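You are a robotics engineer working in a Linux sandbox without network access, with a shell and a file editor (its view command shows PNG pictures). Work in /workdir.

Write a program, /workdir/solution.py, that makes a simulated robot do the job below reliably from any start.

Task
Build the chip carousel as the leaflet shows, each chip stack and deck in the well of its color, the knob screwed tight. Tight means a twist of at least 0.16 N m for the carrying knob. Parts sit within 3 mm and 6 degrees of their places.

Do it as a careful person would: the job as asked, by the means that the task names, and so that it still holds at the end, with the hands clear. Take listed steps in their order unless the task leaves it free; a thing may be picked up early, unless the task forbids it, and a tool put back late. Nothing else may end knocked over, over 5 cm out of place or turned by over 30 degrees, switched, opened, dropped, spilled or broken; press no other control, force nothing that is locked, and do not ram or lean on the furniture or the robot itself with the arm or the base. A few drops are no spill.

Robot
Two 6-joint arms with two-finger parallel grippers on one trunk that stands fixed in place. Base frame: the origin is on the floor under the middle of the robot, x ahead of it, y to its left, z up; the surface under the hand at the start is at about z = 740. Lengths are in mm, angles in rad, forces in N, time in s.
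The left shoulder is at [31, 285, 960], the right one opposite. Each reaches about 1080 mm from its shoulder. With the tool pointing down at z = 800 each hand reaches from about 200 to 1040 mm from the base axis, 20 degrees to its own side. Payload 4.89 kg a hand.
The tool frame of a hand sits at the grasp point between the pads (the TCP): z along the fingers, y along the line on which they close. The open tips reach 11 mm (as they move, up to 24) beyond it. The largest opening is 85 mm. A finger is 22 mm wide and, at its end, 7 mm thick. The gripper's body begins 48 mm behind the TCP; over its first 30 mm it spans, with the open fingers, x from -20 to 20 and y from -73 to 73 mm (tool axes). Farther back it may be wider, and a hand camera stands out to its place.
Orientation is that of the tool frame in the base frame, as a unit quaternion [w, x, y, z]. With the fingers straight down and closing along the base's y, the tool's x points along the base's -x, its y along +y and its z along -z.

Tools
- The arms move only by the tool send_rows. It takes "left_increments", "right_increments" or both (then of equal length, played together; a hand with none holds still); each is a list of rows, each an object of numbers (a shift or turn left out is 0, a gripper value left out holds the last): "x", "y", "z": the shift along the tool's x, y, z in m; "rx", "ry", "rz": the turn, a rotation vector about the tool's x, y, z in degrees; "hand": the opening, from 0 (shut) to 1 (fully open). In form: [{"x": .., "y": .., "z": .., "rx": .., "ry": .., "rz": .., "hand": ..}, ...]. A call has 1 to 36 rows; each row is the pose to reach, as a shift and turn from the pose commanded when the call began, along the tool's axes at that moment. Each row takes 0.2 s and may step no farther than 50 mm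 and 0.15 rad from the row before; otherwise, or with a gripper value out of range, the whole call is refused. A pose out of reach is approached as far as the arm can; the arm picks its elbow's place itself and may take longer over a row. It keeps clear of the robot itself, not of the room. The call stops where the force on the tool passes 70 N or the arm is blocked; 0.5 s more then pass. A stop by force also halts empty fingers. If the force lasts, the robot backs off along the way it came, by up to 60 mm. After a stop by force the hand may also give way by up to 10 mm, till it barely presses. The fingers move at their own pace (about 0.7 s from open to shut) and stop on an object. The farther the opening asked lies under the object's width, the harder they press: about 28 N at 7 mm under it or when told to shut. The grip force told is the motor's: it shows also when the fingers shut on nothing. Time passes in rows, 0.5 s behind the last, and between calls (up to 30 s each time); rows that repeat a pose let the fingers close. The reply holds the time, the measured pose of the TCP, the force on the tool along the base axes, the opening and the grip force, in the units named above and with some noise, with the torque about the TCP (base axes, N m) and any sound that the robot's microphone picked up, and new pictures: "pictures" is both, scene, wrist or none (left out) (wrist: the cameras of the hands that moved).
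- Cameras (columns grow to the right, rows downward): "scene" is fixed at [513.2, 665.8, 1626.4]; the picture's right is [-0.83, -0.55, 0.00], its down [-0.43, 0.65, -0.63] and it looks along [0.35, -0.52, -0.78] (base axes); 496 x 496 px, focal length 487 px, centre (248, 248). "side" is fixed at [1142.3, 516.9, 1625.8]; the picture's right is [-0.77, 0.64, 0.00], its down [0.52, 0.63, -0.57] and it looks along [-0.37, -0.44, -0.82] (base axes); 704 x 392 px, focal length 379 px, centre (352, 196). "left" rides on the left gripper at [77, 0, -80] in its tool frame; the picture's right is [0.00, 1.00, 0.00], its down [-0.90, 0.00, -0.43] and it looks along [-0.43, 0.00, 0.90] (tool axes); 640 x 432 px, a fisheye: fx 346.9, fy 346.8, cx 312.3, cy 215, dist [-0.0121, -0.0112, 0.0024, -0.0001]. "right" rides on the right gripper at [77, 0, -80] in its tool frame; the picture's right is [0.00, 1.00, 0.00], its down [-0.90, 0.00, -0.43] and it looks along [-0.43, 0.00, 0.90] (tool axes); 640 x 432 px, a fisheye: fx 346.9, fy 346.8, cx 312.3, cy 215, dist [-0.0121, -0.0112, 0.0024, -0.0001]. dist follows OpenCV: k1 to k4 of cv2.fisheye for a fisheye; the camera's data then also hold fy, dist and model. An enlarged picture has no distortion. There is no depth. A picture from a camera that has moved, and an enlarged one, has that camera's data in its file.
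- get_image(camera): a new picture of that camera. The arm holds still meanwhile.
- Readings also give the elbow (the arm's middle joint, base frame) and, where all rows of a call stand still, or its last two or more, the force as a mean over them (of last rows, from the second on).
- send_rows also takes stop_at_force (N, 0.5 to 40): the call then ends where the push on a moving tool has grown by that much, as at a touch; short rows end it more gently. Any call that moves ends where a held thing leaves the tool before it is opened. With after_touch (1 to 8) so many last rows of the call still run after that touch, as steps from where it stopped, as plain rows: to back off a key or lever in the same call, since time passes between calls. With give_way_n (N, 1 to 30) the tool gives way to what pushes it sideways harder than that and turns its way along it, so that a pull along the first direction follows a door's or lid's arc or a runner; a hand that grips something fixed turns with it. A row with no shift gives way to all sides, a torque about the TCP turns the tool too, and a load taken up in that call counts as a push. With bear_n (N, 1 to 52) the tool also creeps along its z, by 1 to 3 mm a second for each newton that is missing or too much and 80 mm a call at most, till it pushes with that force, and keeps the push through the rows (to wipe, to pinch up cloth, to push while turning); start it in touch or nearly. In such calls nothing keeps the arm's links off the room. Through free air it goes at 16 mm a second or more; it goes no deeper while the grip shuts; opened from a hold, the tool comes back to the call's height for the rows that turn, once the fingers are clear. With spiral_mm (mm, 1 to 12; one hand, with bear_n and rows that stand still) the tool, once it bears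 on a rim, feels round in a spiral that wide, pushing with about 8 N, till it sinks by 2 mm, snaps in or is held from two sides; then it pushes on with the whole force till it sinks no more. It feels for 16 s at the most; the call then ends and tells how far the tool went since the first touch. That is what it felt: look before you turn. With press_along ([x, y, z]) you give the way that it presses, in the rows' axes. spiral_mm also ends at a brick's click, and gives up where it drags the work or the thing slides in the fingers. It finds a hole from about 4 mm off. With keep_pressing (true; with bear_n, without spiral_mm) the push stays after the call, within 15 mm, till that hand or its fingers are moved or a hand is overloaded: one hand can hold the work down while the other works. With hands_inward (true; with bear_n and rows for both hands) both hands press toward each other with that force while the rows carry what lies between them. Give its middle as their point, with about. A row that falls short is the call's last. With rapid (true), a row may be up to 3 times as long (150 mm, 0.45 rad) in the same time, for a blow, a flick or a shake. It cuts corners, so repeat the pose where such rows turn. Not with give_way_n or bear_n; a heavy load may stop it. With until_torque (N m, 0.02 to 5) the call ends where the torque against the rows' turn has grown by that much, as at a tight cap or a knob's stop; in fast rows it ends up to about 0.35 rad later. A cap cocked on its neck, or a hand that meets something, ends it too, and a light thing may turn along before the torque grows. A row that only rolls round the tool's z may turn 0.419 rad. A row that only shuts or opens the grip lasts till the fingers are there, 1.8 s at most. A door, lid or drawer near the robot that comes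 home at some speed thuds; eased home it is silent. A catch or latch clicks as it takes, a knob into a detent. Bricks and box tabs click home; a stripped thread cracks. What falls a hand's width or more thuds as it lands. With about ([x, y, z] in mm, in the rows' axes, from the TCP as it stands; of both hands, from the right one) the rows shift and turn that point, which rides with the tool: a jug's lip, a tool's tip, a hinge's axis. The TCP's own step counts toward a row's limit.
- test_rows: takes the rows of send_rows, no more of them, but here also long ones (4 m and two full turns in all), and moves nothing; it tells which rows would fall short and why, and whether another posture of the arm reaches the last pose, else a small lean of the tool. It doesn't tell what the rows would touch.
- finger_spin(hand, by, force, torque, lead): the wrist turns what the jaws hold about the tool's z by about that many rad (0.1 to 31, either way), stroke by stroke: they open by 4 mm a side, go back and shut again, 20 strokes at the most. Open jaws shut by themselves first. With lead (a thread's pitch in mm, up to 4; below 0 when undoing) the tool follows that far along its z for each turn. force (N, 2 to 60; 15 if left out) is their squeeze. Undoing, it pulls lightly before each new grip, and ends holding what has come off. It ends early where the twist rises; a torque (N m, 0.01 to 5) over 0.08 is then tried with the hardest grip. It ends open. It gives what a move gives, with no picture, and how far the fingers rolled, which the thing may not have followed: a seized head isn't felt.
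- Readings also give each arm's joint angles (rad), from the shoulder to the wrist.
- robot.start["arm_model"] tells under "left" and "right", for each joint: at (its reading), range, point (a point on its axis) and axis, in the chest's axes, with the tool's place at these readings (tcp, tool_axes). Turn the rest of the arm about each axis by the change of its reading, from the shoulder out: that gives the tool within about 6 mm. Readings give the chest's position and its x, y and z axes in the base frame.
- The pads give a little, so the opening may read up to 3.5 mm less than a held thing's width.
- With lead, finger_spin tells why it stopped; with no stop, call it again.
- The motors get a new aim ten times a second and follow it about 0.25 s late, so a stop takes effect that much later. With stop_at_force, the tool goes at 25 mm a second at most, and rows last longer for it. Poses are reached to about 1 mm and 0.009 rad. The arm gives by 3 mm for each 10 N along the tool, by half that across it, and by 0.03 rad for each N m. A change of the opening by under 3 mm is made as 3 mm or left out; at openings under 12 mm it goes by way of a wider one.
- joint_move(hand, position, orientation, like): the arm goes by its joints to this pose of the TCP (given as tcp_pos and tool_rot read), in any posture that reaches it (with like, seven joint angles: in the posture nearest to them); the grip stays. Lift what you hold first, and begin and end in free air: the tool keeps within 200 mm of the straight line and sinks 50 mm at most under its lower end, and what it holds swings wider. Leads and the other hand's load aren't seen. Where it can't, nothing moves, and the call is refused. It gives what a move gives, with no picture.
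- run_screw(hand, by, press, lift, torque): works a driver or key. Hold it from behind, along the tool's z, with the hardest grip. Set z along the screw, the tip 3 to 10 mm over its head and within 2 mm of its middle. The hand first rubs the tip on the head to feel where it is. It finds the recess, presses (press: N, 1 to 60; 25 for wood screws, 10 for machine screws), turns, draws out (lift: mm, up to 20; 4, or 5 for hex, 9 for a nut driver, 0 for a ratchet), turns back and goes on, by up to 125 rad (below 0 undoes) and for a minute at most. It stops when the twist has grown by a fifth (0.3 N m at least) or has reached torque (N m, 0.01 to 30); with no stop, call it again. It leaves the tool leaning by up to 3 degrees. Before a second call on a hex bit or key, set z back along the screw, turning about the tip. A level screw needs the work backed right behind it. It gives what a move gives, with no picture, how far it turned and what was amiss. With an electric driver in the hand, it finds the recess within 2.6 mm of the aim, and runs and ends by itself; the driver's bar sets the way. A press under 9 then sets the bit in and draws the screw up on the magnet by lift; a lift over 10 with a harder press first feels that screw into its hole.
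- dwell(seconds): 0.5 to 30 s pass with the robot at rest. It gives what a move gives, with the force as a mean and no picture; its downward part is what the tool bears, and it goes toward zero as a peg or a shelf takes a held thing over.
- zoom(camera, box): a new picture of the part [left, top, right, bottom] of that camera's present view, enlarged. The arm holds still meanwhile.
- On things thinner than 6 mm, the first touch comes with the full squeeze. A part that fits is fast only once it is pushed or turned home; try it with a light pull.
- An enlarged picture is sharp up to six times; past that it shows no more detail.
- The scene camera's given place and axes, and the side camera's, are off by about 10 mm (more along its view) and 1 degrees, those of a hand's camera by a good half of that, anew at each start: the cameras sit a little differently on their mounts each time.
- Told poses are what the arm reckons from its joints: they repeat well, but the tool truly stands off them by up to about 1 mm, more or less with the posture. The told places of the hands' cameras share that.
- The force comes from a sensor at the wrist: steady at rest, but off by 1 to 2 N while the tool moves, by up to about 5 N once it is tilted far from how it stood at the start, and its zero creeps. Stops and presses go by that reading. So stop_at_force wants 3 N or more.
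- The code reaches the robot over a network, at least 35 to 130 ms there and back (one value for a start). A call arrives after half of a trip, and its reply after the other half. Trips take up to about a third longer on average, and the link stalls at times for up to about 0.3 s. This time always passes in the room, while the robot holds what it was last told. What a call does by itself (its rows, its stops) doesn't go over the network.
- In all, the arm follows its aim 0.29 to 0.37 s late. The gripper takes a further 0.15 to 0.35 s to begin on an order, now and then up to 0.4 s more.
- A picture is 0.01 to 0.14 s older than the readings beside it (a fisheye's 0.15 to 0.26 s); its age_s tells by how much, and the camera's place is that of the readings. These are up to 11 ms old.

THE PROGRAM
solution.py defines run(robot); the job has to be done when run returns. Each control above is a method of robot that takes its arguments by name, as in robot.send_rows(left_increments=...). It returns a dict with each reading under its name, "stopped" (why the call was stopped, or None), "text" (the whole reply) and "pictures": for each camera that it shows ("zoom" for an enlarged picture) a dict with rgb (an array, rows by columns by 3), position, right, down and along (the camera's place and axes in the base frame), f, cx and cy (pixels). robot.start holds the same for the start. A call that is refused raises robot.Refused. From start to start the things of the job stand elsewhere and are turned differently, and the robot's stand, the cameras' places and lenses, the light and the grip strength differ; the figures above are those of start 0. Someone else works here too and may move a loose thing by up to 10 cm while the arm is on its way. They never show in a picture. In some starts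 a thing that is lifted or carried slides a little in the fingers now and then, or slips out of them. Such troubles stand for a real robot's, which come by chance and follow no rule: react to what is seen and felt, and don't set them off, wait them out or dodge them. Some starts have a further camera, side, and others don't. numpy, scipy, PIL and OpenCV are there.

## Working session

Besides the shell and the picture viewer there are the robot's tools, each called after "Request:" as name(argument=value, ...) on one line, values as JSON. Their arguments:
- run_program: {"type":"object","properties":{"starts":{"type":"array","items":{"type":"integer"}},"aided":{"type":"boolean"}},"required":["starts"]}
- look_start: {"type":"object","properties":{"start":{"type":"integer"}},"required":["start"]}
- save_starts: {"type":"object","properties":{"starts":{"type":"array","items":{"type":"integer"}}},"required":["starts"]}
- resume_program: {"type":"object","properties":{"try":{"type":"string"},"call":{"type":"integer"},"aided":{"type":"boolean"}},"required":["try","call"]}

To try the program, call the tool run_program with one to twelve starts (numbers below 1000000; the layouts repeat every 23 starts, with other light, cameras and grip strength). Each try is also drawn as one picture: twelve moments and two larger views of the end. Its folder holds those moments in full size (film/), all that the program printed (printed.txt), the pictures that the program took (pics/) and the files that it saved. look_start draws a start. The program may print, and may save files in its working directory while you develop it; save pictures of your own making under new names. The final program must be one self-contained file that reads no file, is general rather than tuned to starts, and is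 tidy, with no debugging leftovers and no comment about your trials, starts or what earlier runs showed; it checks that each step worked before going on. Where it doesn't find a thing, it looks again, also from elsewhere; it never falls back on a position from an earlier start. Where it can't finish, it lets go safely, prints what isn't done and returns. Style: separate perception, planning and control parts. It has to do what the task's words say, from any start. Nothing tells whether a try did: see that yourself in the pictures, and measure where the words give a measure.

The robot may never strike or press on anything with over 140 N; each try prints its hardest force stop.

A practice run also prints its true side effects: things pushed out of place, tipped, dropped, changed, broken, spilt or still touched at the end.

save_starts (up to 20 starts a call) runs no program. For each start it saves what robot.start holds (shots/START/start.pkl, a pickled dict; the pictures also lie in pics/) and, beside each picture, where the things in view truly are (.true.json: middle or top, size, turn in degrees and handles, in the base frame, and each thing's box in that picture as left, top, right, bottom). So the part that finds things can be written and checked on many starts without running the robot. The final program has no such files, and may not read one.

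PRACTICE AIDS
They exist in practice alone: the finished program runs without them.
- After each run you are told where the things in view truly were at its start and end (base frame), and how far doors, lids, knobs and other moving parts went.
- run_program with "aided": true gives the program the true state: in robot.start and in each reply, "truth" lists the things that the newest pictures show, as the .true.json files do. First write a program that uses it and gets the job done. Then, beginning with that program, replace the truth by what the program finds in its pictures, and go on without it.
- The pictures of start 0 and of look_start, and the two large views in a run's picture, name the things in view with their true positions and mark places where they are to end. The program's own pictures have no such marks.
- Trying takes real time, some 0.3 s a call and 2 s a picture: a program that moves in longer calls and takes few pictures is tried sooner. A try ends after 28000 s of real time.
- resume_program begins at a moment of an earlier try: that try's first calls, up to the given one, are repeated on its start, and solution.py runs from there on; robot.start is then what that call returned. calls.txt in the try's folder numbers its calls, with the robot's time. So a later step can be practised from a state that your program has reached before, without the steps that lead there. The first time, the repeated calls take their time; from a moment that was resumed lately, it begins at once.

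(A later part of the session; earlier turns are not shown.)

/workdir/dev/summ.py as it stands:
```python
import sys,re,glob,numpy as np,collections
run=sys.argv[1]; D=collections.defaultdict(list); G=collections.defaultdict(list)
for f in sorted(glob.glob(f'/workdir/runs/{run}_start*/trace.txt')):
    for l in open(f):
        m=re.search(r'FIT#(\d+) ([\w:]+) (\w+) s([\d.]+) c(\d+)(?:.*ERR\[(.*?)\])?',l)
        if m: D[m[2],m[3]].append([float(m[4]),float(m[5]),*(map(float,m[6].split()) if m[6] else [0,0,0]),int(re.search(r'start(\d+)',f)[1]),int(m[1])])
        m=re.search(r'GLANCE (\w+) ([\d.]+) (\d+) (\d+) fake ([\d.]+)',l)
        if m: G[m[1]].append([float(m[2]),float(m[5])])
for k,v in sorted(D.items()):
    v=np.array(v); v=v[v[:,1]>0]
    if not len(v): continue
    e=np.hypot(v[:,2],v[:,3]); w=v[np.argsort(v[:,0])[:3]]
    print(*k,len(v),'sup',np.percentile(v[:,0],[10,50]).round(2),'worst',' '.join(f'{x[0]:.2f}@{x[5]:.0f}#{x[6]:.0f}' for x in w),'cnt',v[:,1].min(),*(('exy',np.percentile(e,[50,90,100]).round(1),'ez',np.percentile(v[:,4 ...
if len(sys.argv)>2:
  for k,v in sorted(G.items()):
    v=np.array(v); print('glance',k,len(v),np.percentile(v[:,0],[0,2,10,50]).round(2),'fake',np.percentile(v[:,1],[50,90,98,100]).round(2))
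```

Request:
run_program(starts=[31,47,49,51,52,55,56,57,58,59,60,61], aided=true)

```text
start 31: the program ran to its end; ended at 1181 s after 503 calls; force stops 0; side effects: none; picture: runs/013_start31/film.png
truly, at the start (base frame, mm): carousel foot middle [805.0, 150.0, 818.0], turned -90.0 degrees; ball race middle [559.0, 199.0, 745.0], turned 94.0 degrees; chip stack middle [762.0, -234.0, 760.0], turned 100.0 degrees; chip stack middle [759.0, -125.0, 760.0], turned -146.0 degrees; chip stack middle [604.0, 85.0, 760.0], turned 14.0 degrees; chip stack middle [1011.0, 72.0, 760.0], turned 1.0 degrees; chip stack middle [615.0, -149.0, 760.0], turned 73.0 degrees; chip stack middle [742.0, 284.0, 760.0], turned 85.0 degrees; card deck middle [871.0, -99.0, 785.0], turned -89.0 degrees; card deck middle [937.0, -77.0, 785.0], turned -111.0 degrees; chip drum middle [726.0, 499.0, 790.0], turned 146.0 degrees; deck cover middle [958.0, 323.0, 748.0], turned -92.0 degrees; carrying knob middle [739.0, 2.0, 753.0], turned -69.0 degrees
truly, at the end (base frame, mm): carousel foot middle [805.0, 150.0, 818.0], turned -90.0 degrees; ball race middle [804.0, 150.0, 763.0], turned 95.0 degrees; chip stack middle [769.0, 215.0, 815.0], turned -165.0 degrees; chip stack middle [731.0, 151.0, 815.0], turned -136.0 degrees; chip stack middle [767.0, 88.0, 815.0], turned -150.0 degrees; chip stack middle [841.0, 86.0, 815.0], turned 135.0 degrees; chip stack middle [879.0, 151.0, 815.0], turned -15.0 degrees; chip stack middle [841.0, 215.0, 815.0], turned -126.0 degrees; card deck middle [830.0, 166.0, 819.0], turned -60.0 degrees; card deck middle [779.0, 137.0, 819.0], turned -61.0 degrees; chip drum middle [804.0, 151.0, 818.0], turned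 119.0 degrees; deck cover middle [804.0, 151.0, 876.0], turned -106.0 degrees; carrying knob middle [805.0, 150.0, 898.0], turned -105.0 degrees
The carousel is built and its knob is tight.
calls 503 cpu 92

start 47: the program ran to its end; ended at 1171 s after 516 calls; force stops 0; side effects: none; picture: runs/013_start47/film.png
truly, at the start (base frame, mm): carousel foot middle [705.0, 50.0, 818.0], turned -90.0 degrees; ball race middle [587.0, 228.0, 745.0], turned 169.0 degrees; chip stack middle [512.0, 30.0, 760.0], turned -14.0 degrees; chip stack middle [866.0, 51.0, 760.0], turned 169.0 degrees; chip stack middle [840.0, -277.0, 760.0], turned 117.0 degrees; chip stack middle [870.0, -117.0, 760.0], turned 44.0 degrees; chip stack middle [650.0, -184.0, 760.0], turned -9.0 degrees; chip stack middle [531.0, -215.0, 760.0], turned -127.0 degrees; card deck middle [580.0, -108.0, 785.0], turned -3.0 degrees; card deck middle [681.0, -273.0, 785.0], turned 52.0 degrees; chip drum middle [665.0, 436.0, 790.0], turned 35.0 degrees; deck cover middle [838.0, 218.0, 748.0], turned -94.0 degrees; carrying knob middle [671.0, 193.0, 753.0], turned 170.0 degrees
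truly, at the end (base frame, mm): carousel foot middle [705.0, 50.0, 818.0], turned -90.0 degrees; ball race middle [705.0, 50.0, 763.0], turned -172.0 degrees; chip stack middle [779.0, 49.0, 815.0], turned 171.0 degrees; chip stack middle [743.0, 113.0, 815.0], turned -151.0 degrees; chip stack middle [670.0, 115.0, 815.0], turned -156.0 degrees; chip stack middle [632.0, 52.0, 815.0], turned -150.0 degrees; chip stack middle [667.0, -13.0, 815.0], turned 74.0 degrees; chip stack middle [740.0, -14.0, 815.0], turned -166.0 degrees; card deck middle [704.0, 20.0, 819.0], turned -1.0 degrees; card deck middle [706.0, 79.0, 819.0], turned -1.0 degrees; chip drum middle [705.0, 50.0, 818.0], turned -1.0 degrees; deck cover middle [705.0, 51.0, 876.0], turned -109.0 degrees; carrying knob middle [705.0, 50.0, 898.0], turned -155.0 degrees
ball race: the ball race isn't where it was
blue stack: the hand has no room to set it down as it holds it
The carousel is built and its knob is tight.
calls 516 cpu 93

start 49: the program ran to its end; ended at 1168 s after 512 calls; force stops 0; side effects: none; picture: runs/013_start49/film.png
truly, at the start (base frame, mm): carousel foot middle [738.0, 206.0, 818.0], turned -89.0 degrees; ball race middle [727.0, 364.0, 745.0], turned -94.0 degrees; chip stack middle [556.0, 3.0, 760.0], turned 44.0 degrees; chip stack middle [914.0, 10.0, 760.0], turned 82.0 degrees; chip stack middle [822.0, -174.0, 760.0], turned -150.0 degrees; chip stack middle [652.0, -172.0, 760.0], turned -50.0 degrees; chip stack middle [915.0, 181.0, 760.0], turned -53.0 degrees; chip stack middle [918.0, -82.0, 760.0], turned -101.0 degrees; card deck middle [782.0, 46.0, 785.0], turned -83.0 degrees; card deck middle [564.0, 249.0, 785.0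], turned 170.0 degrees; chip drum middle [720.0, 567.0, 790.0], turned -77.0 degrees; deck cover middle [923.0, 364.0, 748.0], turned -170.0 degrees; carrying knob middle [895.0, 83.0, 753.0], turned 108.0 degrees
truly, at the end (base frame, mm): carousel foot middle [738.0, 206.0, 818.0], turned -89.0 degrees; ball race middle [738.0, 206.0, 763.0], turned -93.0 degrees; chip stack middle [700.0, 142.0, 815.0], turned 45.0 degrees; chip stack middle [775.0, 142.0, 815.0], turned 156.0 degrees; chip stack middle [812.0, 207.0, 815.0], turned -149.0 degrees; chip stack middle [774.0, 271.0, 815.0], turned -135.0 degrees; chip stack middle [701.0, 269.0, 815.0], turned 171.0 degrees; chip stack middle [664.0, 206.0, 815.0], turned 9.0 degrees; card deck middle [712.0, 220.0, 819.0], turned -120.0 degrees; card deck middle [763.0, 191.0, 819.0], turned 60.0 degrees; chip drum middle [738.0, 206.0, 818.0], turned -120.0 degrees; deck cover middle [738.0, 206.0, 876.0], turned -170.0 degrees; carrying knob middle [738.0, 206.0, 898.0], turned 129.0 degrees
The carousel is built and its knob is tight.
calls 512 cpu 105

start 51: the program ran to its end; ended at 1217 s after 527 calls; force stops 0; side effects: none; picture: runs/013_start51/film.png
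truly, at the start (base frame, mm): carousel foot middle [755.0, 150.0, 818.0], turned -90.0 degrees; ball race middle [955.0, 150.0, 745.0], turned -153.0 degrees; chip stack middle [764.0, -20.0, 760.0], turned -144.0 degrees; chip stack middle [944.0, 28.0, 760.0], turned 148.0 degrees; chip stack middle [515.0, -128.0, 760.0], turned 42.0 degrees; chip stack middle [608.0, 251.0, 760.0], turned -131.0 degrees; chip stack middle [569.0, 120.0, 760.0], turned 176.0 degrees; chip stack middle [733.0, -205.0, 760.0], turned 96.0 degrees; card deck middle [919.0, -195.0, 785.0], turned -21.0 degrees; card deck middle [560.0, -44.0, 785.0], turned 20.0 degrees; chip drum middle [702.0, 528.0, 790.0], turned 151.0 degrees; deck cover middle [912.0, 312.0, 748.0], turned -87.0 degrees; carrying knob middle [884.0, 156.0, 753.0], turned 123.0 degrees
truly, at the end (base frame, mm): carousel foot middle [755.0, 150.0, 818.0], turned -90.0 degrees; ball race middle [756.0, 150.0, 763.0], turned -136.0 degrees; chip stack middle [716.0, 214.0, 815.0], turned 151.0 degrees; chip stack middle [680.0, 148.0, 815.0], turned -164.0 degrees; chip stack middle [719.0, 86.0, 815.0], turned -148.0 degrees; chip stack middle [793.0, 88.0, 815.0], turned 136.0 degrees; chip stack middle [829.0, 153.0, 815.0], turned 166.0 degrees; chip stack middle [790.0, 216.0, 815.0], turned -148.0 degrees; card deck middle [779.0, 167.0, 819.0], turned -59.0 degrees; card deck middle [730.0, 136.0, 819.0], turned 121.0 degrees; chip drum middle [754.0, 150.0, 818.0], turned 121.0 degrees; deck cover middle [755.0, 150.0, 876.0], turned -104.0 degrees; carrying knob middle [755.0, 150.0, 898.0], turned 73.0 degrees
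The carousel is built and its knob is tight.
calls 527 cpu 90

start 52: the program ran to its end; ended at 1122 s after 495 calls; force stops 0; side effects: none; picture: runs/013_start52/film.png
truly, at the start (base frame, mm): carousel foot middle [705.0, 150.0, 818.0], turned -90.0 degrees; ball race middle [551.0, 144.0, 745.0], turned -52.0 degrees; chip stack middle [480.0, -97.0, 760.0], turned 21.0 degrees; chip stack middle [836.0, -73.0, 760.0], turned 80.0 degrees; chip stack middle [711.0, -55.0, 760.0], turned -9.0 degrees; chip stack middle [841.0, 188.0, 760.0], turned 23.0 degrees; chip stack middle [618.0, -91.0, 760.0], turned 41.0 degrees; chip stack middle [530.0, 279.0, 760.0], turned 159.0 degrees; card deck middle [630.0, -245.0, 785.0], turned 36.0 degrees; card deck middle [841.0, 85.0, 785.0], turned 178.0 degrees; chip drum middle [645.0, 496.0, 790.0], turned -118.0 degrees; deck cover middle [872.0, 309.0, 748.0], turned -91.0 degrees; carrying knob middle [861.0, 13.0, 753.0], turned 18.0 degrees
truly, at the end (base frame, mm): carousel foot middle [705.0, 150.0, 818.0], turned -90.0 degrees; ball race middle [706.0, 150.0, 763.0], turned -40.0 degrees; chip stack middle [640.0, 112.0, 815.0], turned -166.0 degrees; chip stack middle [704.0, 75.0, 815.0], turned -47.0 degrees; chip stack middle [769.0, 112.0, 815.0], turned 165.0 degrees; chip stack middle [770.0, 185.0, 815.0], turned 8.0 degrees; chip stack middle [706.0, 223.0, 815.0], turned -30.0 degrees; chip stack middle [642.0, 187.0, 815.0], turned 165.0 degrees; card deck middle [691.0, 174.0, 819.0], turned 29.0 degrees; card deck middle [718.0, 124.0, 819.0], turned -151.0 degrees; chip drum middle [705.0, 149.0, 818.0], turned -151.0 degrees; deck cover middle [705.0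, 150.0, 876.0], turned -106.0 degrees; carrying knob middle [705.0, 150.0, 898.0], turned 25.0 degrees
The carousel is built and its knob is tight.
calls 495 cpu 94

start 55: the program ran to its end; ended at 1195 s after 489 calls; force stops 0; side effects: none; picture: runs/013_start55/film.png
truly, at the start (base frame, mm): carousel foot middle [653.0, 127.0, 818.0], turned 92.0 degrees; ball race middle [807.0, 64.0, 745.0], turned -47.0 degrees; chip stack middle [751.0, -24.0, 760.0], turned -43.0 degrees; chip stack middle [969.0, -69.0, 760.0], turned 172.0 degrees; chip stack middle [682.0, -127.0, 760.0], turned -27.0 degrees; chip stack middle [921.0, 75.0, 760.0], turned -154.0 degrees; chip stack middle [833.0, -139.0, 760.0], turned -33.0 degrees; chip stack middle [844.0, -280.0, 760.0], turned -166.0 degrees; card deck middle [854.0, -32.0, 785.0], turned 166.0 degrees; card deck middle [681.0, -250.0, 785.0], turned -82.0 degrees; chip drum middle [624.0, 375.0, 790.0], turned 12.0 degrees; deck cover middle [901.0, 273.0, 748.0], turned 174.0 degrees; carrying knob middle [910.0, 394.0, 753.0], turned -57.0 degrees
truly, at the end (base frame, mm): carousel foot middle [653.0, 127.0, 818.0], turned 92.0 degrees; ball race middle [653.0, 127.0, 763.0], turned 14.0 degrees; chip stack middle [725.0, 109.0, 815.0], turned 166.0 degrees; chip stack middle [706.0, 181.0, 815.0], turned -135.0 degrees; chip stack middle [634.0, 199.0, 815.0], turned -180.0 degrees; chip stack middle [583.0, 147.0, 815.0], turned -158.0 degrees; chip stack middle [602.0, 76.0, 815.0], turned 16.0 degrees; chip stack middle [674.0, 57.0, 815.0], turned -179.0 degrees; card deck middle [646.0, 99.0, 819.0], turned -15.0 degrees; card deck middle [661.0, 156.0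, 819.0], turned 165.0 degrees; chip drum middle [653.0, 128.0, 818.0], turned -15.0 degrees; deck cover middle [652.0, 127.0, 876.0], turned 166.0 degrees; carrying knob middle [653.0, 127.0, 898.0], turned 157.0 degrees
The carousel is built and its knob is tight.
calls 489 cpu 93

start 56: the program ran to its end; ended at 1173 s after 488 calls; force stops 0; side effects: none; picture: runs/013_start56/film.png
truly, at the start (base frame, mm): carousel foot middle [736.0, 211.0, 818.0], turned -84.0 degrees; ball race middle [792.0, 360.0, 745.0], turned 71.0 degrees; chip stack middle [557.0, -136.0, 760.0], turned -123.0 degrees; chip stack middle [807.0, 48.0, 760.0], turned 34.0 degrees; chip stack middle [651.0, -231.0, 760.0], turned -98.0 degrees; chip stack middle [542.0, 243.0, 760.0], turned 36.0 degrees; chip stack middle [942.0, 95.0, 760.0], turned 16.0 degrees; chip stack middle [947.0, -119.0, 760.0], turned 70.0 degrees; card deck middle [912.0, 188.0, 785.0], turned 160.0 degrees; card deck middle [621.0, 67.0, 785.0], turned -124.0 degrees; chip drum middle [675.0, 554.0, 790.0], turned -89.0 degrees; deck cover middle [927.0, 376.0, 748.0], turned -86.0 degrees; carrying knob middle [731.0, 49.0, 753.0], turned 164.0 degrees
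truly, at the end (base frame, mm): carousel foot middle [736.0, 211.0, 818.0], turned -85.0 degrees; ball race middle [735.0, 211.0, 763.0], turned 40.0 degrees; chip stack middle [698.0, 147.0, 815.0], turned 48.0 degrees; chip stack middle [772.0, 147.0, 815.0], turned 153.0 degrees; chip stack middle [810.0, 211.0, 815.0], turned -136.0 degrees; chip stack middle [774.0, 274.0, 815.0], turned -137.0 degrees; chip stack middle [699.0, 276.0, 815.0], turned -24.0 degrees; chip stack middle [662.0, 211.0, 815.0], turned -151.0 degrees; card deck middle [711.0, 225.0, 819.0], turned 60.0 degrees; card deck middle [761.0, 196.0, 819.0], turned -121.0 degrees; chip drum middle [736.0, 211.0, 818.0], turned -120.0 degrees; deck cover middle [735.0, 211.0, 876.0], turned -89.0 degrees; carrying knob middle [736.0, 211.0, 898.0], turned 103.0 degrees
ball race: the yellow stack isn't where it was
The carousel is built and its knob is tight.
calls 488 cpu 88

start 57: the program ran to its end; ended at 1234 s after 561 calls; force stops 0; side effects: none; picture: runs/013_start57/film.png
truly, at the start (base frame, mm): carousel foot middle [806.0, 158.0, 818.0], turned -85.0 degrees; ball race middle [722.0, 358.0, 745.0], turned 5.0 degrees; chip stack middle [915.0, -155.0, 760.0], turned -46.0 degrees; chip stack middle [827.0, -221.0, 760.0], turned 11.0 degrees; chip stack middle [636.0, -198.0, 760.0], turned -15.0 degrees; chip stack middle [856.0, -17.0, 760.0], turned -143.0 degrees; chip stack middle [598.0, 74.0, 760.0], turned 172.0 degrees; chip stack middle [820.0, 327.0, 760.0], turned -139.0 degrees; card deck middle [951.0, 215.0, 785.0], turned -58.0 degrees; card deck middle [629.0, -17.0, 785.0], turned -60.0 degrees; chip drum middle [875.0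, 577.0, 790.0], turned 75.0 degrees; deck cover middle [959.0, 373.0, 748.0], turned -102.0 degrees; carrying knob middle [968.0, 113.0, 753.0], turned -42.0 degrees
truly, at the end (base frame, mm): carousel foot middle [729.0, 114.0, 818.0], turned -82.0 degrees; ball race middle [729.0, 114.0, 763.0], turned 5.0 degrees; chip stack middle [787.0, 162.0, 815.0], turned -110.0 degrees; chip stack middle [717.0, 187.0, 815.0], turned 176.0 degrees; chip stack middle [660.0, 138.0, 815.0], turned 161.0 degrees; chip stack middle [674.0, 66.0, 815.0], turned -110.0 degrees; chip stack middle [744.0, 41.0, 815.0], turned 148.0 degrees; chip stack middle [800.0, 88.0, 815.0], turned -4.0 degrees; card deck middle [749.0, 91.0, 819.0], turned -140.0 degrees; card deck middle [712.0, 136.0, 819.0], turned -139.0 degrees; chip drum middle [730.0, 114.0, 818.0], turned 40.0 degrees; deck cover middle [730.0, 114.0, 876.0], turned -121.0 degrees; carrying knob middle [729.0, 114.0, 898.0], turned -58.0 degrees
ball race: the carousel isn't where it was
red deck: it slipped out of the fingers
The carousel is built and its knob is tight.
calls 561 cpu 98

start 58: the program ran to its end; ended at 1118 s after 489 calls; force stops 0; side effects: none; picture: runs/013_start58/film.png
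truly, at the start (base frame, mm): carousel foot middle [705.0, 200.0, 818.0], turned -90.0 degrees; ball race middle [715.0, 350.0, 745.0], turned 21.0 degrees; chip stack middle [716.0, 41.0, 760.0], turned 57.0 degrees; chip stack middle [666.0, -250.0, 760.0], turned -74.0 degrees; chip stack middle [562.0, -43.0, 760.0], turned -34.0 degrees; chip stack middle [850.0, 49.0, 760.0], turned 42.0 degrees; chip stack middle [592.0, -152.0, 760.0], turned -10.0 degrees; chip stack middle [521.0, 141.0, 760.0], turned 77.0 degrees; card deck middle [842.0, 170.0, 785.0], turned 68.0 degrees; card deck middle [850.0, -154.0, 785.0], turned -126.0 degrees; chip drum middle [785.0, 591.0, 790.0], turned 165.0 degrees; deck cover middle [861.0, 364.0, 748.0], turned -91.0 degrees; carrying knob middle [798.0, -75.0, 753.0], turned -93.0 degrees
truly, at the end (base frame, mm): carousel foot middle [705.0, 200.0, 818.0], turned -90.0 degrees; ball race middle [704.0, 201.0, 763.0], turned 7.0 degrees; chip stack middle [667.0, 264.0, 815.0], turned 150.0 degrees; chip stack middle [631.0, 199.0, 815.0], turned 46.0 degrees; chip stack middle [669.0, 137.0, 815.0], turned -150.0 degrees; chip stack middle [742.0, 137.0, 815.0], turned 180.0 degrees; chip stack middle [779.0, 202.0, 815.0], turned 44.0 degrees; chip stack middle [742.0, 266.0, 815.0], turned -150.0 degrees; card deck middle [731.0, 215.0, 819.0], turned 121.0 degrees; card deck middle [680.0, 187.0, 819.0], turned -60.0 degrees; chip drum middle [705.0, 201.0, 818.0], turned 120.0 degrees; deck cover middle [705.0, 200.0, 876.0], turned -106.0 degrees; carrying knob middle [705.0, 200.0, 898.0], turned -11.0 degrees
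knob: the knob isn't where it was
The carousel is built and its knob is tight.
calls 489 cpu 92

start 59: the program ran to its end; ended at 1179 s after 486 calls; force stops 0; side effects: none; picture: runs/013_start59/film.png
truly, at the start (base frame, mm): carousel foot middle [763.0, 14.0, 818.0], turned -100.0 degrees; ball race middle [617.0, 287.0, 745.0], turned 77.0 degrees; chip stack middle [893.0, -347.0, 760.0], turned -6.0 degrees; chip stack middle [674.0, -296.0, 760.0], turned -105.0 degrees; chip stack middle [765.0, -176.0, 760.0], turned 5.0 degrees; chip stack middle [911.0, -150.0, 760.0], turned -177.0 degrees; chip stack middle [540.0, -117.0, 760.0], turned -97.0 degrees; chip stack middle [542.0, 96.0, 760.0], turned -180.0 degrees; card deck middle [632.0, -147.0, 785.0], turned 73.0 degrees; card deck middle [773.0, -358.0, 785.0], turned 94.0 degrees; chip drum middle [815.0, 451.0, 790.0], turned -124.0 degrees; deck cover middle [802.0, 205.0, 748.0], turned -116.0 degrees; carrying knob middle [588.0, -10.0, 753.0], turned -5.0 degrees
truly, at the end (base frame, mm): carousel foot middle [763.0, 14.0, 818.0], turned -100.0 degrees; ball race middle [763.0, 14.0, 763.0], turned 62.0 degrees; chip stack middle [692.0, -3.0, 815.0], turned -164.0 degrees; chip stack middle [744.0, -57.0, 815.0], turned -56.0 degrees; chip stack middle [815.0, -39.0, 815.0], turned -165.0 degrees; chip stack middle [836.0, 33.0, 815.0], turned -122.0 degrees; chip stack middle [784.0, 86.0, 815.0], turned -16.0 degrees; chip stack middle [713.0, 67.0, 815.0], turned 165.0 degrees; card deck middle [758.0, 42.0, 819.0], turned 14.0 degrees; card deck middle [771.0, -14.0, 819.0], turned -166.0 degrees; chip drum middle [764.0, 14.0, 818.0],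 turned -166.0 degrees; deck cover middle [764.0, 14.0, 876.0], turned -132.0 degrees; carrying knob middle [763.0, 14.0, 898.0], turned 17.0 degrees
white stack: it doesn't sit in its place
The carousel is built and its knob is tight.
calls 486 cpu 90

start 60: the program ran to its end; ended at 1170 s after 503 calls; force stops 0; side effects: none; picture: runs/013_start60/film.png
truly, at the start (base frame, mm): carousel foot middle [742.0, 204.0, 818.0], turned -90.0 degrees; ball race middle [596.0, 387.0, 745.0], turned -58.0 degrees; chip stack middle [598.0, -78.0, 760.0], turned 30.0 degrees; chip stack middle [793.0, -124.0, 760.0], turned 148.0 degrees; chip stack middle [687.0, 1.0, 760.0], turned -15.0 degrees; chip stack middle [941.0, -55.0, 760.0], turned -85.0 degrees; chip stack middle [836.0, -3.0, 760.0], turned 27.0 degrees; chip stack middle [886.0, -194.0, 760.0], turned -11.0 degrees; card deck middle [905.0, 105.0, 785.0], turned 144.0 degrees; card deck middle [678.0, -172.0, 785.0], turned 36.0 degrees; chip drum middle [836.0, 467.0, 790.0], turned -129.0 degrees; deck cover middle [909.0, 216.0, 748.0], turned -93.0 degrees; carrying knob middle [607.0, 214.0, 753.0], turned 127.0 degrees
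truly, at the end (base frame, mm): carousel foot middle [742.0, 204.0, 818.0], turned -90.0 degrees; ball race middle [741.0, 204.0, 763.0], turned -73.0 degrees; chip stack middle [683.0, 161.0, 815.0], turned 51.0 degrees; chip stack middle [750.0, 130.0, 815.0], turned 156.0 degrees; chip stack middle [810.0, 173.0, 815.0], turned 171.0 degrees; chip stack middle [803.0, 247.0, 815.0], turned 16.0 degrees; chip stack middle [735.0, 277.0, 815.0], turned 142.0 degrees; chip stack middle [675.0, 234.0, 815.0], turned -157.0 degrees; card deck middle [725.0, 226.0, 819.0], turned 36.0 degrees; card deck middle [759.0, 180.0, 819.0], turned 36.0 degrees; chip drum middle [742.0, 204.0, 818.0], turned -144.0 degrees; deck cover middle [742.0, 204.0, 876.0], turned -160.0 degrees; carrying knob middle [742.0, 204.0, 898.0], turned 157.0 degrees
The carousel is built and its knob is tight.
calls 503 cpu 99

start 61: the program ran to its end; ended at 1321 s after 566 calls; force stops 0; side effects: none; picture: runs/013_start61/film.png
truly, at the start (base frame, mm): carousel foot middle [790.0, 116.0, 818.0], turned -91.0 degrees; ball race middle [635.0, 226.0, 745.0], turned 15.0 degrees; chip stack middle [649.0, 81.0, 760.0], turned -177.0 degrees; chip stack middle [811.0, -46.0, 760.0], turned 66.0 degrees; chip stack middle [910.0, -207.0, 760.0], turned -2.0 degrees; chip stack middle [1009.0, 6.0, 760.0], turned -23.0 degrees; chip stack middle [677.0, -71.0, 760.0], turned 54.0 degrees; chip stack middle [969.0, 118.0, 760.0], turned -70.0 degrees; card deck middle [982.0, -120.0, 785.0], turned 142.0 degrees; card deck middle [629.0, 6.0, 785.0], turned -11.0 degrees; chip drum middle [770.0, 429.0, 790.0], turned -103.0 degrees; deck cover middle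 [975.0, 288.0, 748.0], turned -93.0 degrees; carrying knob middle [755.0, -230.0, 753.0], turned 29.0 degrees
truly, at the end (base frame, mm): carousel foot middle [790.0, 116.0, 818.0], turned -91.0 degrees; ball race middle [790.0, 117.0, 763.0], turned -6.0 degrees; chip stack middle [737.0, 64.0, 815.0], turned -166.0 degrees; chip stack middle [808.0, 44.0, 815.0], turned 165.0 degrees; chip stack middle [863.0, 97.0, 815.0], turned -151.0 degrees; chip stack middle [843.0, 168.0, 815.0], turned -1.0 degrees; chip stack middle [773.0, 187.0, 815.0], turned 179.0 degrees; chip stack middle [720.0, 136.0, 815.0], turned -25.0 degrees; card deck middle [770.0, 136.0, 819.0], turned 44.0 degrees; card deck middle [811.0, 95.0, 819.0], turned 44.0 degrees; chip drum middle [790.0, 116.0, 818.0], turned -136.0 degrees; deck cover middle [789.0, 116.0, 876.0], turned -107.0 degrees; carrying knob middle [790.0, 116.0, 898.0], turned 66.0 degrees
The carousel is built and its knob is tight.
calls 566 cpu 102
```

```bash
cd /workdir; ls runs/013_start47 | grep -v '^fit'; for s in 47 56 58 59; do echo "=== $s"; grep -B7 -A8 '^!! ' runs/013_start$s/trace.txt | cut -c1-175; done
```

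```text
calls.txt
film
film.png
pics
printed.txt
solution.py
trace.txt
=== 47
  GLANCE drum 0.56 625 285 fake 0.26
  GLANCE cover 0.37 282 377 fake 0.11
  GLANCE knob 0.89 65 219 fake 0.06
  FIT#2 rest:measure RACE s0.74 c114 at[587.4 228.3 744.4] d[-0.  -0.6 -0. ] r[0. 0. 0.] ERR[ 0.4  0.3 -0.6] tilt0/0.0
  49 t123.7 l send_r n3  at[581.4 227.8 813.8] w69.2 F[-0.2 -0.4  0.5] T[8. 0. 4.] 
  50 t127.2 l send_r n14 {'stop_at_force': 4.0} at[581.  228.5 766. ] w69.2 F[-0.6 -0.4  1. ] T[8. 1. 4.] 
  FIT#3 rest:measure RACE s0.13 c113 at[584.  228.5 744.4] d[-3.4  0.2  0. ] r[0. 0. 0.] ERR[14.  77.5 -0.6] tilt0/0.0
!! pick the ball race isn't where it was
BACK_OFF
  52 t129.9 l send_r n9  at[581.3 228.5 815.9] w69.2 F[-0.4 -0.5  0.6] T[8. 0. 2.] 
FIND ball race
  53 t132.1 l send_r n7  at[534.2 227.4 908.9] w69.2 F[-0.6 -0.5  0. ] T[ 7. -9.  0.] 
  IDENTIFY ball race 1 (array([570.3, 151.7, 739.8]), array([0., 0., 1.]))
  FIT#4 find RACE s0.00 c0 at[570.3 151.7 744.8] d[0. 0. 0.] r[0. 0. 0.] ERR[ 0.3  0.7 -0.2] tilt0/0.0
INSPECT ball race
  55 t134.1 l send_r n5  at[521.6 169.7 892.1] w69.2 F[-0.5  0.1  0.5] T[-1. -4. -3.] 
--
  404 t811.5 r send_r n4 {'stop_at_force': 4.0} at[ 843.9 -272.3  770.6] w54.7 F[ 0.3 -1.   1.1] T[14.  1. -5.] 
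  405 t812.8 r send_r n1  at[ 843.8 -272.3  770.7] w38.4 F[-0.9 -1.2  2.3] T[ 20. -11.  -3.] 
  406 t813.7 r send_r n1  at[ 843.8 -272.2  770.7] w38.4 F[-0.2 -0.5  2.3] T[ 7. 12. -6.] 
  407 t816.5 r send_r n8  at[ 843.7 -271.9  832.6] w38.0 F[ 0.8 -1.4 -1.3] T[18.  7. -9.] 
SET_DOWN right 
  408 t822.2 r send_r n25  at[ 768.9 -144.7  822.4] w38.0 F[-0.3  0.  -2.7] T[-1. -8.  3.] 
  FIT#99 held:measure_hold STACK s0.92 c111 at[ 783.1 -141.4  816.4] d[ 1.6 -0.  -0.3] r[-0.1  3.3 -0.3] ERR[ 1.1 -0.4 -1.6] tilt3/3.5
!! set_down the hand has no room to set it down as it holds it
BACK_OFF
  411 t825.0 r send_r n9  at[ 769.5 -144.6  873.3] w38.0 F[-0.3  0.2 -2.6] T[-2. -7. -3.] 
SET_DOWN right 
  412 t830.0 r send_r n21  at[ 835.7 -258.4  807.8] w38.0 F[ 0.2  0.  -2.2] T[-5.  5. -2.] 
  FIT#100 held:measure_hold STACK s0.86 c117 at[ 842.3 -262.1  791.6] d[ 1.  -0.9 -1.8] r[-1.3 -0.7 -0.3] ERR[ 0.3 -0.1 -2.4] tilt92/91.2
  415 t831.6 r send_r n3  at[ 834.6 -256.6  801.3] w38.0 F[ 0.2 -0.5 -2.1] T[1. 6. 1.] 
  416 t833.7 r send_r n7 {'stop_at_force': 4.0} at[ 835.9 -257.7  783.3] w38.0 F[ 0.6 -0.6 -1.5] T[ 3. 15.  3.] 
  417 t837.5 r send_r n17 {'stop_at_force': 4.0} at[ 834.2 -257.9  774.2] w38.0 F[ 0.4  0.  -1.2] T[ 0. 14. -3.] stopped in row 16 (right hand): TOUCH
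=== 56
PICK left ball race left
  45 t117.6 l send_r n1  at[801.6 347.4 902.9] w69.2 F[-0.4  0.   0.2] T[-3. -7. -2.] 
  46 t122.6 l send_r n21  at[785.1 360.2 814. ] w69.2 F[-0.3 -2.7 -2. ] T[ 32. -24.  26.] 
  GLANCE red_deck 0.52 193 302 fake 0.08
  GLANCE yellow_stack 0.28 251 386 fake 0.19
  FIT#2 gone STACK s0.28 c251 at[938.2  97.7 758.6] d[-4.3  5.5 -0.6] r[0.  0.  3.3] ERR[-3.8  2.7 -1.4] tilt90/90.0
  GLANCE cover 0.50 292 261 fake 0.07
!! pick the yellow stack isn't where it was
BACK_OFF
  48 t125.7 l send_r n9  at[785.3 360.1 864.2] w69.2 F[-0.6 -2.8 -1.8] T[ 33. -25.  25.] 
FIND yellow stack
  49 t128.7 l send_r n11  at[893.5 110.  907.1] w69.2 F[-0.1 -0.2 -0.6] T[ 5. -5.  1.] 
  IDENTIFY yellow stack 1 (array([941.6,  95.6, 759.5]), array([-0.3,  1. ,  0. ]))
  FIT#3 find STACK s0.00 c0 at[941.6  95.6 759.2] d[0. 0. 0.] r[0. 0. 0.] ERR[-0.4  0.6 -0.8] tilt90/90.0
INSPECT yellow stack
  51 t130.4 l send_r n3  at[889.7 120.4 907.2] w69.2 F[ 0.3 -1.1 -0.9] T[15. -2.  4.] 
=== 58
   -> left final=True cost0.0 w32 g(0, 0, 14) tilt0/0 to[705.3 200.4 882.9] 0.2s
PICK left knob left
  453 t894.5 l send_r n6  at[798.2 -75.4 820.9] w44.8 F[ 0.2  0.1 -0.2] T[-3.  5.  2.] 
  FIT#110 rest:measure KNOB s0.76 c73 at[797.9 -74.9 752.7] d[-0.5  0.8  0.1] r[0. 0. 0.] ERR[-0.1  0.1 -0.3] tilt0/0.0
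  456 t896.1 l send_r n3  at[797.3 -74.9 821. ] w44.8 F[ 0.2 -0.1 -0.8] T[1. 4. 2.] 
  457 t900.0 l send_r n16 {'stop_at_force': 4.0} at[798.  -75.4 768. ] w44.8 F[-0.5  0.  -0.5] T[ 1. -5.  3.] 
  FIT#111 rest:measure KNOB s0.09 c72 at[797.8 -79.6 753.2] d[-0.2 -4.8  0.5] r[0. 0. 0.] ERR[66.8 63.4  0.2] tilt0/0.0
!! pick the knob isn't where it was
BACK_OFF
  459 t902.7 l send_r n9  at[798.2 -75.7 818.3] w44.8 F[ 0.  -0.3 -0.8] T[3. 1. 0.] 
FIND knob
  460 t904.5 l send_r n5  at[782.6 -69.3 916.1] w44.8 F[-0.1  0.1  0.2] T[-2. -1. -1.] 
  IDENTIFY knob 1 (array([ 730. , -142.6,  739.8]), array([0., 0., 1.]))
  FIT#112 find KNOB s0.00 c0 at[ 730.3 -142.6  752.8] d[0. 0. 0.] r[0. 0. 0.] ERR[-0.7  0.4 -0.2] tilt0/0.0
INSPECT knob
  462 t906.5 l send_r n5  at[ 716.7 -138.1  907.8] w44.8 F[ 0.1 -0.2 -0.7] T[2. 2. 0.] 
=== 59
  FIT#100 held:measure_hold STACK s0.78 c232 at[692.4  -7.5 841.2] d[-0. -0.  0.] r[-0. -0.  0.] ERR[-0.6  0.5 -0.8] tilt0/0.1
  425 t911.2 l send_r n3 {'bear_n': 8, 'spiral_mm': 5, 'press_along': [0.34828284119902414, -0.00010988857298698668, 0.9373894870601208]} at[688.7  -2.8 848.5] w39.2 F[ 1.8 -0
    TEXT left joints allow a turn about the tool's z of: [3.316, -2.793] | the left tool went since the first touch: [-0.5, 4.8, 0.1]
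  426 t912.8 l send_r n7 {'stop_at_force': 4.0} at[688.9  -2.5 848.6] w39.2 F[ 1.9 -0.6 -0.7] T[ 1.  1. -2.] stopped in row 4 (left hand): TOUCH
  427 t914.1 l send_r n1  at[688.1  -2.  848.5] w54.5 F[ 1.5 -0.2 -0.5] T[ 2. 18. -1.] 
  428 t917.8 l send_r n15  at[687.6  -2.2 996. ] w54.5 F[ 0.9  0.7 -1.3] T[-10.   4.  -6.] 
  FIT#101 seat:is_seated STACK s0.71 c175 at[690.3  -3.1 815.7] d[-1.8  5.   0.6] r[-0.3 -0.1  0. ] ERR[-1.7 -0.1  0.7] tilt0/0.4
!! set_in it doesn't sit in its place
BACK_OFF
  430 t920.5 l send_r n9  at[ 687.6   -1.9 1046. ] w54.5 F[ 1.5  0.1 -1.6] T[-5. 12. -4.] 
FIND white stack
  431 t922.8 l send_r n5  at[678.5  -2.2 977.8] w54.5 F[0.4 0.4 0. ] T[-8.  6. -1.] 
  FIT#102 rest:measure ASM s0.69 c1522 at[763.   14.6 817.8] d[0.2 0.2 0.2] r[ 0.   0.  -3.5] ERR[-0.   0.6 -0.2] tilt0/0.0
  FIT#103 seat:is_seated STACK s0.78 c164 at[690.1  -2.5 816.1] d[-1.   1.   0.8] r[0.2 0.3 0. ] ERR[-1.9  0.5  1.1] tilt0/0.3
INSTALL cover
INSPECT cover
```

```bash
cd /workdir; grep -B8 -A22 '^!! ' runs/013_start57/trace.txt | cut -c1-175; python3 dev/summ.py 013 g
```

```text
  FIT#3 rest:measure RACE s0.75 c114 at[724.2 357.3 743.8] d[ 0.1 -0.1  0.1] r[0. 0. 0.] ERR[ 2.2 -0.7 -1.2] tilt0/0.0
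  52 t127.1 l send_r n3 {'stop_at_force': 4.0} at[718.3 357.6 764.2] w69.1 F[-0.4  0.9  0.8] T[-9.  7. -7.] 
  53 t128.9 l send_r n1  at[718.3 357.6 764.3] w53.2 F[-0.5  0.4  0.7] T[-1.  5.  0.] 
  54 t129.8 l send_r n1  at[718.3 357.6 764.3] w53.2 F[-0.5  0.5  0.7] T[-2.  6. -2.] 
  55 t131.8 l send_r n7  at[717.8 357.7 814.8] w53.2 F[-0.8 -0.1 -0.2] T[ 1. -3.  0.] 
SET_IN left 
  56 t135.1 l send_r n13  at[800.5 159.2 946.7] w53.2 F[-1.   0.3  0.5] T[-1.  2.  2.] 
  FIT#4 rest:measure ASM s0.06 c135 at[808.  156.3 818. ] d[ 1.4 -1.5  0.3] r[0. 0. 0.] ERR[79.  42.3 -0. ] tilt0/0.0
!! set_in the carousel isn't where it was
BACK_OFF
  58 t137.7 l send_r n9  at[800.4 159.2 996.8] w53.2 F[-0.8 -0.1 -0.1] T[ 1. -2.  2.] 
SET_DOWN left 
  59 t140.8 l send_r n11  at[681.6 274.9 800.1] w53.2 F[ 0.  -0.3  0.5] T[ 8. 12.  5.] 
  GLANCE red_deck 0.79 246 386 fake 0.25
  GLANCE green_stack 0.40 192 426 fake 0.41
  FIT#5 held:measure_hold RACE s0.84 c107 at[687.3 272.8 779.2] d[-0.1 -0.6 -0.4] r[-0.2 -0.1  0.1] ERR[ 2.3 -0.2 -1.8] tilt0/0.4
  62 t142.5 l send_r n3  at[681.9 273.9 790.8] w53.2 F[-0.6  0.2  0.3] T[1. 5. 1.] 
  63 t144.5 l send_r n7 {'stop_at_force': 4.0} at[682.3 274.6 774.6] w53.2 F[-0.5 -0.1  0.3] T[4. 4. 4.] 
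  64 t148.2 l send_r n18 {'stop_at_force': 4.0} at[682.5 275.3 764.6] w53.2 F[-0.4 -0.2  1.1] T[4. 6. 3.] stopped in row 15 (left hand): TOUCH
  65 t149.4 l send_r n1  at[682.5 275.3 764.6] w68.4 F[-0.5 -0.1  1.1] T[5. 8. 4.] 
  66 t151.4 l send_r n7  at[681.6 274.8 814.4] w68.4 F[-1.1 -0.3  0.7] T[ 5. -1.  5.] 
FIND carousel
  67 t153.7 l send_r n8  at[756.6 175.4 908. ] w68.0 F[-0.4  0.1  0.1] T[ 0. -2.  1.] 
  IDENTIFY carousel 1 (array([730.4, 113.5, 739.1]), array([0., 0., 1.]))
  FIT#6 find ASM s0.00 c0 at[730.4 113.5 817.1] d[0. 0. 0.] r[0. 0. 0.] ERR[ 1.4 -0.5 -0.9] tilt0/0.0
INSPECT carousel
  69 t156.4 l send_r n9  at[717.1 118.7 916. ] w68.0 F[-0.3 -0.3  0.1] T[ 6. -3.  2.] 
  FIT#7 rest:inspect ASM s0.96 c173 at[730.1 113.3 816.9] d[-0.3 -0.2 -0.2] r[0. 0. 0.] ERR[ 1.1 -0.7 -1.1] tilt0/0.0
NEXT_TRANSFER ball race   
   -> left final=True cost1.4 w54 g(0, 0, 5) tilt40/40 to[730.1 113.3 756.9] 0.7s
PICK left ball race left
--
  161 t327.4 l send_r n18 {'stop_at_force': 4.0} at[951.3 215.3 823. ] w74.4 F[ 0.2 -0.6  0.1] T[8. 2. 3.] 
  FIT#35 rest:measure DECK s0.90 c212 at[951.8 216.  783.8] d[-0.2  0.3 -0.7] r[0. 0. 0.] ERR[ 0.8  1.  -1.2] tilt0/0.0
  163 t329.1 l send_r n4 {'stop_at_force': 4.0} at[950.2 215.6 820.2] w74.4 F[-0.4  0.   0.4] T[ 1. -4.  0.] 
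  164 t330.4 l send_r n1  at[950.2 215.6 820.3] w58.8 F[-0.1 -0.2  0.4] T[4. 0. 3.] 
  165 t331.2 l send_r n1  at[950.2 215.6 820.3] w58.8 F[-0.3  0.1  0.4] T[ 1. -3.  2.] 
  166 t333.4 l send_r n8  at[950.4 215.5 884.5] w58.8 F[-0.1  0.  -0.7] T[1. 0. 1.] 
SET_IN left 
  167 t335.1 l send_r n17  at[891.  165.5 924. ] w49.2 F[ 0.5  0.4 -0.5] T[-4.  8.  1.] stopped in row 6 (left hand): the held thing left the tool
!! set_in it slipped out of the fingers
BACK_OFF
  168 t337.6 l send_r n9  at[891.1 165.3 974.6] w49.2 F[-0.4 -0.1 -0.1] T[ 3. -5. -2.] 
FIND red deck
  169 t340.1 l send_r n9  at[942.  268.8 908. ] w49.2 F[-0.8  0.  -0.3] T[  0. -10.   3.] 
  IDENTIFY red deck 1 (array([883.9, 135.4, 748.9]), array([0.6, 0.8, 0. ]))
  FIT#36 find DECK s0.00 c0 at[883.9 135.4 748.9] d[0. 0. 0.] r[0. 0. 0.] ERR[ 0.9  0.4 -0.1] tilt90/90.0
INSPECT red deck
  171 t342.5 l send_r n7  at[872.5 136.6 904.4] w49.2 F[0.6 0.7 0.1] T[-7.  8.  1.] 
  FIT#37 rest:inspect DECK s0.81 c285 at[883.4 134.5 748.6] d[-0.5 -0.9 -0.3] r[-0. -0. -0.] ERR[ 0.4 -0.5 -0.4] tilt90/90.0
NEXT_TRANSFER red deck   
   -> left final=False cost4.2 w58.6 g(0, 0, 0) tilt30/60 to[822.5 497.6 785.6] 4.6s
PICK left red deck left
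  173 t348.6 l send_r n1  at[872.5 136.7 904.3] w74.4 F[ 0.2  0.6 -0.1] T[-7.  4.  0.] 
  174 t353.9 l send_r n23  at[885.2 137.  814.2] w74.4 F[-0.6 -0.7  0. ] T[11. -5.  1.] 
  GLANCE green_stack 0.84 221 209 fake 0.15
  FIT#38 rest:measure DECK s0.98 c145 at[883.4 134.4 748.5] d[ 0.  -0.1 -0.2] r[-0.  -0.  -0.2] ERR[ 0.4 -0.6 -0.5] tilt90/90.0
  177 t355.5 l send_r n3  at[885.  136.1 813.3] w74.4 F[-0.6 -0.4 -0.3] T[ 6. -3.  2.] 
  178 t359.0 l send_r n14 {'stop_at_force': 4.0} at[884.4 136.8 765.1] w74.4 F[-0.5 -0.3 -0.1] T[ 4. -4.  3.] 
  FIT#39 rest:measure DECK s0.98 c145 at[883.5 134.1 748. ] d[ 0.1 -0.3 -0.4] r[-0. -0. -0.] ERR[ 0.5 -0.9 -1. ] tilt90/90.0
  180 t360.6 l send_r n4 {'stop_at_force': 4.0} at[885.1 136.8 763.7] w74.4 F[-0.3 -0.1 -0.4] T[1. 0. 1.] 
  181 t361.9 l send_r n1  at[885.  136.9 763.7] w59.2 F[-0.2  0.  -0.4] T[-1.  1.  2.] 
  182 t362.7 l send_r n1  at[885.  136.8 763.7] w59.2 F[-0.5 -0.4  0.2] T[7. 0. 4.] 
gone STACK 1 sup [0.28 0.28] worst 0.28@56#2 cnt 251.0 exy [4.7 4.7 4.7] ez [-1.4 -1.4 -1.4]
held:measure_hold COVER 26 sup [0.86 0.88] worst 0.85@31#111 0.86@31#109 0.86@61#117 cnt 202.0 exy [0.8 1.3 1.6] ez [-2.6 -0.6  0.5]
held:measure_hold DECK 52 sup [0.85 0.92] worst 0.80@60#33 0.82@49#33 0.82@57#46 cnt 135.0 exy [0.9 1.4 2.2] ez [-2.8 -0.8  0.2]
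held:measure_hold DRUM 37 sup [0.76 0.81] worst 0.72@52#15 0.75@55#19 0.76@55#15 cnt 642.0 exy [0.8 1.1 1.3] ez [-2.7 -0.8  0.2]
held:measure_hold KNOB 27 sup [0.8  0.85] worst 0.76@52#117 0.79@55#115 0.79@60#117 cnt 51.0 exy [0.7 1.5 1.7] ez [-2.6 -0.8  0.4]
held:measure_hold RACE 35 sup [0.72 0.76] worst 0.65@55#8 0.67@56#12 0.70@31#5 cnt 100.0 exy [1.  2.2 2.7] ez [-1.8 -0.7  0.5]
held:measure_hold STACK 226 sup [0.75 0.86] worst 0.58@56#75 0.61@60#60 0.62@49#63 cnt 70.0 exy [0.9 1.8 3.1] ez [-2.4 -0.6  0.8]
rest:inspect ASM 1 sup [0.96 0.96] worst 0.96@57#7 cnt 173.0 exy [1.3 1.3 1.3] ez [-1.1 -1.1 -1.1]
rest:inspect COVER 12 sup [0.9  0.91] worst 0.89@31#105 0.90@55#103 0.90@56#105 cnt 310.0 exy [0.7 1.2 1.2] ez [-2.  -0.6  0.3]
rest:inspect DECK 25 sup [0.79 0.85] worst 0.70@55#21 0.75@49#27 0.79@49#19 cnt 139.0 exy [0.9 1.7 2.4] ez [-0.4  0.6  0.9]
rest:inspect DRUM 12 sup [0.73 0.76] worst 0.68@55#10 0.73@56#14 0.75@51#11 cnt 843.0 exy [0.8 1.3 1.6] ez [-1.4 -0.6  0.2]
rest:inspect KNOB 13 sup [0.7  0.73] worst 0.70@55#111 0.70@60#113 0.70@59#112 cnt 71.0 exy [0.7 1.2 1.5] ez [-0.6  0.   1. ]
rest:inspect RACE 13 sup [0.86 0.89] worst 0.81@47#5 0.86@55#1 0.88@56#1 cnt 104.0 exy [0.8 1.1 1.4] ez [-1.8 -0.6  0.4]
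rest:inspect STACK 74 sup [0.8  0.89] worst 0.75@52#94 0.76@55#37 0.77@31#94 cnt 212.0 exy [0.8 1.8 2.3] ez [-1.9 -0.6  0.4]
rest:measure ASM 278 sup [0.66 0.74] worst 0.06@57#4 0.56@61#126 0.56@31#36 cnt 129.0 exy [ 1.1  2.  89.6] ez [-1.8 -0.4  0.5]
rest:measure COVER 24 sup [0.87 0.89] worst 0.87@31#107 0.87@55#105 0.87@60#106 cnt 237.0 exy [0.7 1.1 1.3] ez [-2.3 -0.7  0.3]
rest:measure DECK 58 sup [0.89 0.93] worst 0.75@31#33 0.85@31#32 0.86@55#31 cnt 145.0 exy [1.  1.7 2. ] ez [-2.1 -0.2  1.8]
rest:measure DRUM 24 sup [0.78 0.83] worst 0.76@55#12 0.77@31#12 0.77@55#11 cnt 704.0 exy [0.5 1.  1.3] ez [-2.  -0.6  0.2]
rest:measure KNOB 32 sup [0.66 0.76] worst 0.09@58#111 0.65@55#113 0.66@55#112 cnt 64.0 exy [ 0.7  1.1 92.1] ez [-1.5 -0.4  0.7]
rest:measure RACE 28 sup [0.72 0.76] worst 0.13@47#3 0.71@49#2 0.71@56#6 cnt 112.0 exy [ 0.9  2.1 78.8] ez [-1.4 -0.6  0.2]
rest:measure STACK 302 sup [0.77 0.87] worst 0.54@56#74 0.55@60#59 0.58@49#62 cnt 75.0 exy [0.9 1.5 4.4] ez [-3.  -0.6  1.1]
seat:is_seated COVER 12 sup [0.85 0.89] worst 0.84@31#112 0.85@55#110 0.88@56#112 cnt 274.0 exy [0.8 1.3 1.3] ez [-2.  -0.7  0.1]
seat:is_seated DECK 24 sup [0.94 0.96] worst 0.93@55#28 0.93@55#36 0.94@60#34 cnt 151.0 exy [1.  1.7 2.5] ez [-0.6  1.   2.1]
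seat:is_seated DRUM 12 sup [0.84 0.87] worst 0.82@55#20 0.84@31#19 0.85@56#23 cnt 900.0 exy [0.7 1.1 1.4] ez [-2.  -0.5  0.5]
seat:is_seated KNOB 12 sup [0.84 0.86] worst 0.83@58#120 0.84@49#122 0.85@51#126 cnt 73.0 exy [1.3 1.9 2.2] ez [-1.3  0.6  1.9]
seat:is_seated RACE 12 sup [0.9  0.96] worst 0.88@31#9 0.90@52#9 0.92@56#13 cnt 27.0 exy [1.4 1.6 2. ] ez [-1.  -0.2  0.9]
seat:is_seated STACK 73 sup [0.76 0.92] worst 0.71@59#101 0.71@56#82 0.72@52#104 cnt 159.0 exy [0.8 1.8 2.7] ez [-1.4  0.4  1.9]
glance black_stack 30 [0.49 0.57 0.65 0.8 ] fake [0.18 0.28 0.4  0.41]
glance blue_deck 1 [0.81 0.81 0.81 0.81] fake [0.35 0.35 0.35 0.35]
glance blue_stack 35 [0.59 0.6  0.66 0.77] fake [0.19 0.31 0.34 0.37]
glance cover 40 [0.3  0.33 0.37 0.72] fake [0.09 0.16 0.19 0.21]
glance drum 4 [0.42 0.43 0.45 0.54] fake [0.26 0.26 0.26 0.26]
glance green_stack 24 [0.4  0.5  0.64 0.77] fake [0.22 0.34 0.42 0.42]
glance knob 78 [0.61 0.62 0.7  0.81] fake [0.1  0.34 0.54 0.68]
glance red_deck 6 [0.52 0.53 0.59 0.72] fake [0.3  0.44 0.46 0.46]
glance red_stack 32 [0.49 0.56 0.69 0.78] fake [0.2  0.39 0.43 0.44]
glance white_stack 29 [0.34 0.41 0.52 0.62] fake [0.16 0.28 0.37 0.43]
glance yellow_stack 25 [0.28 0.42 0.64 0.75] fake [0.16 0.28 0.38 0.38]
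```

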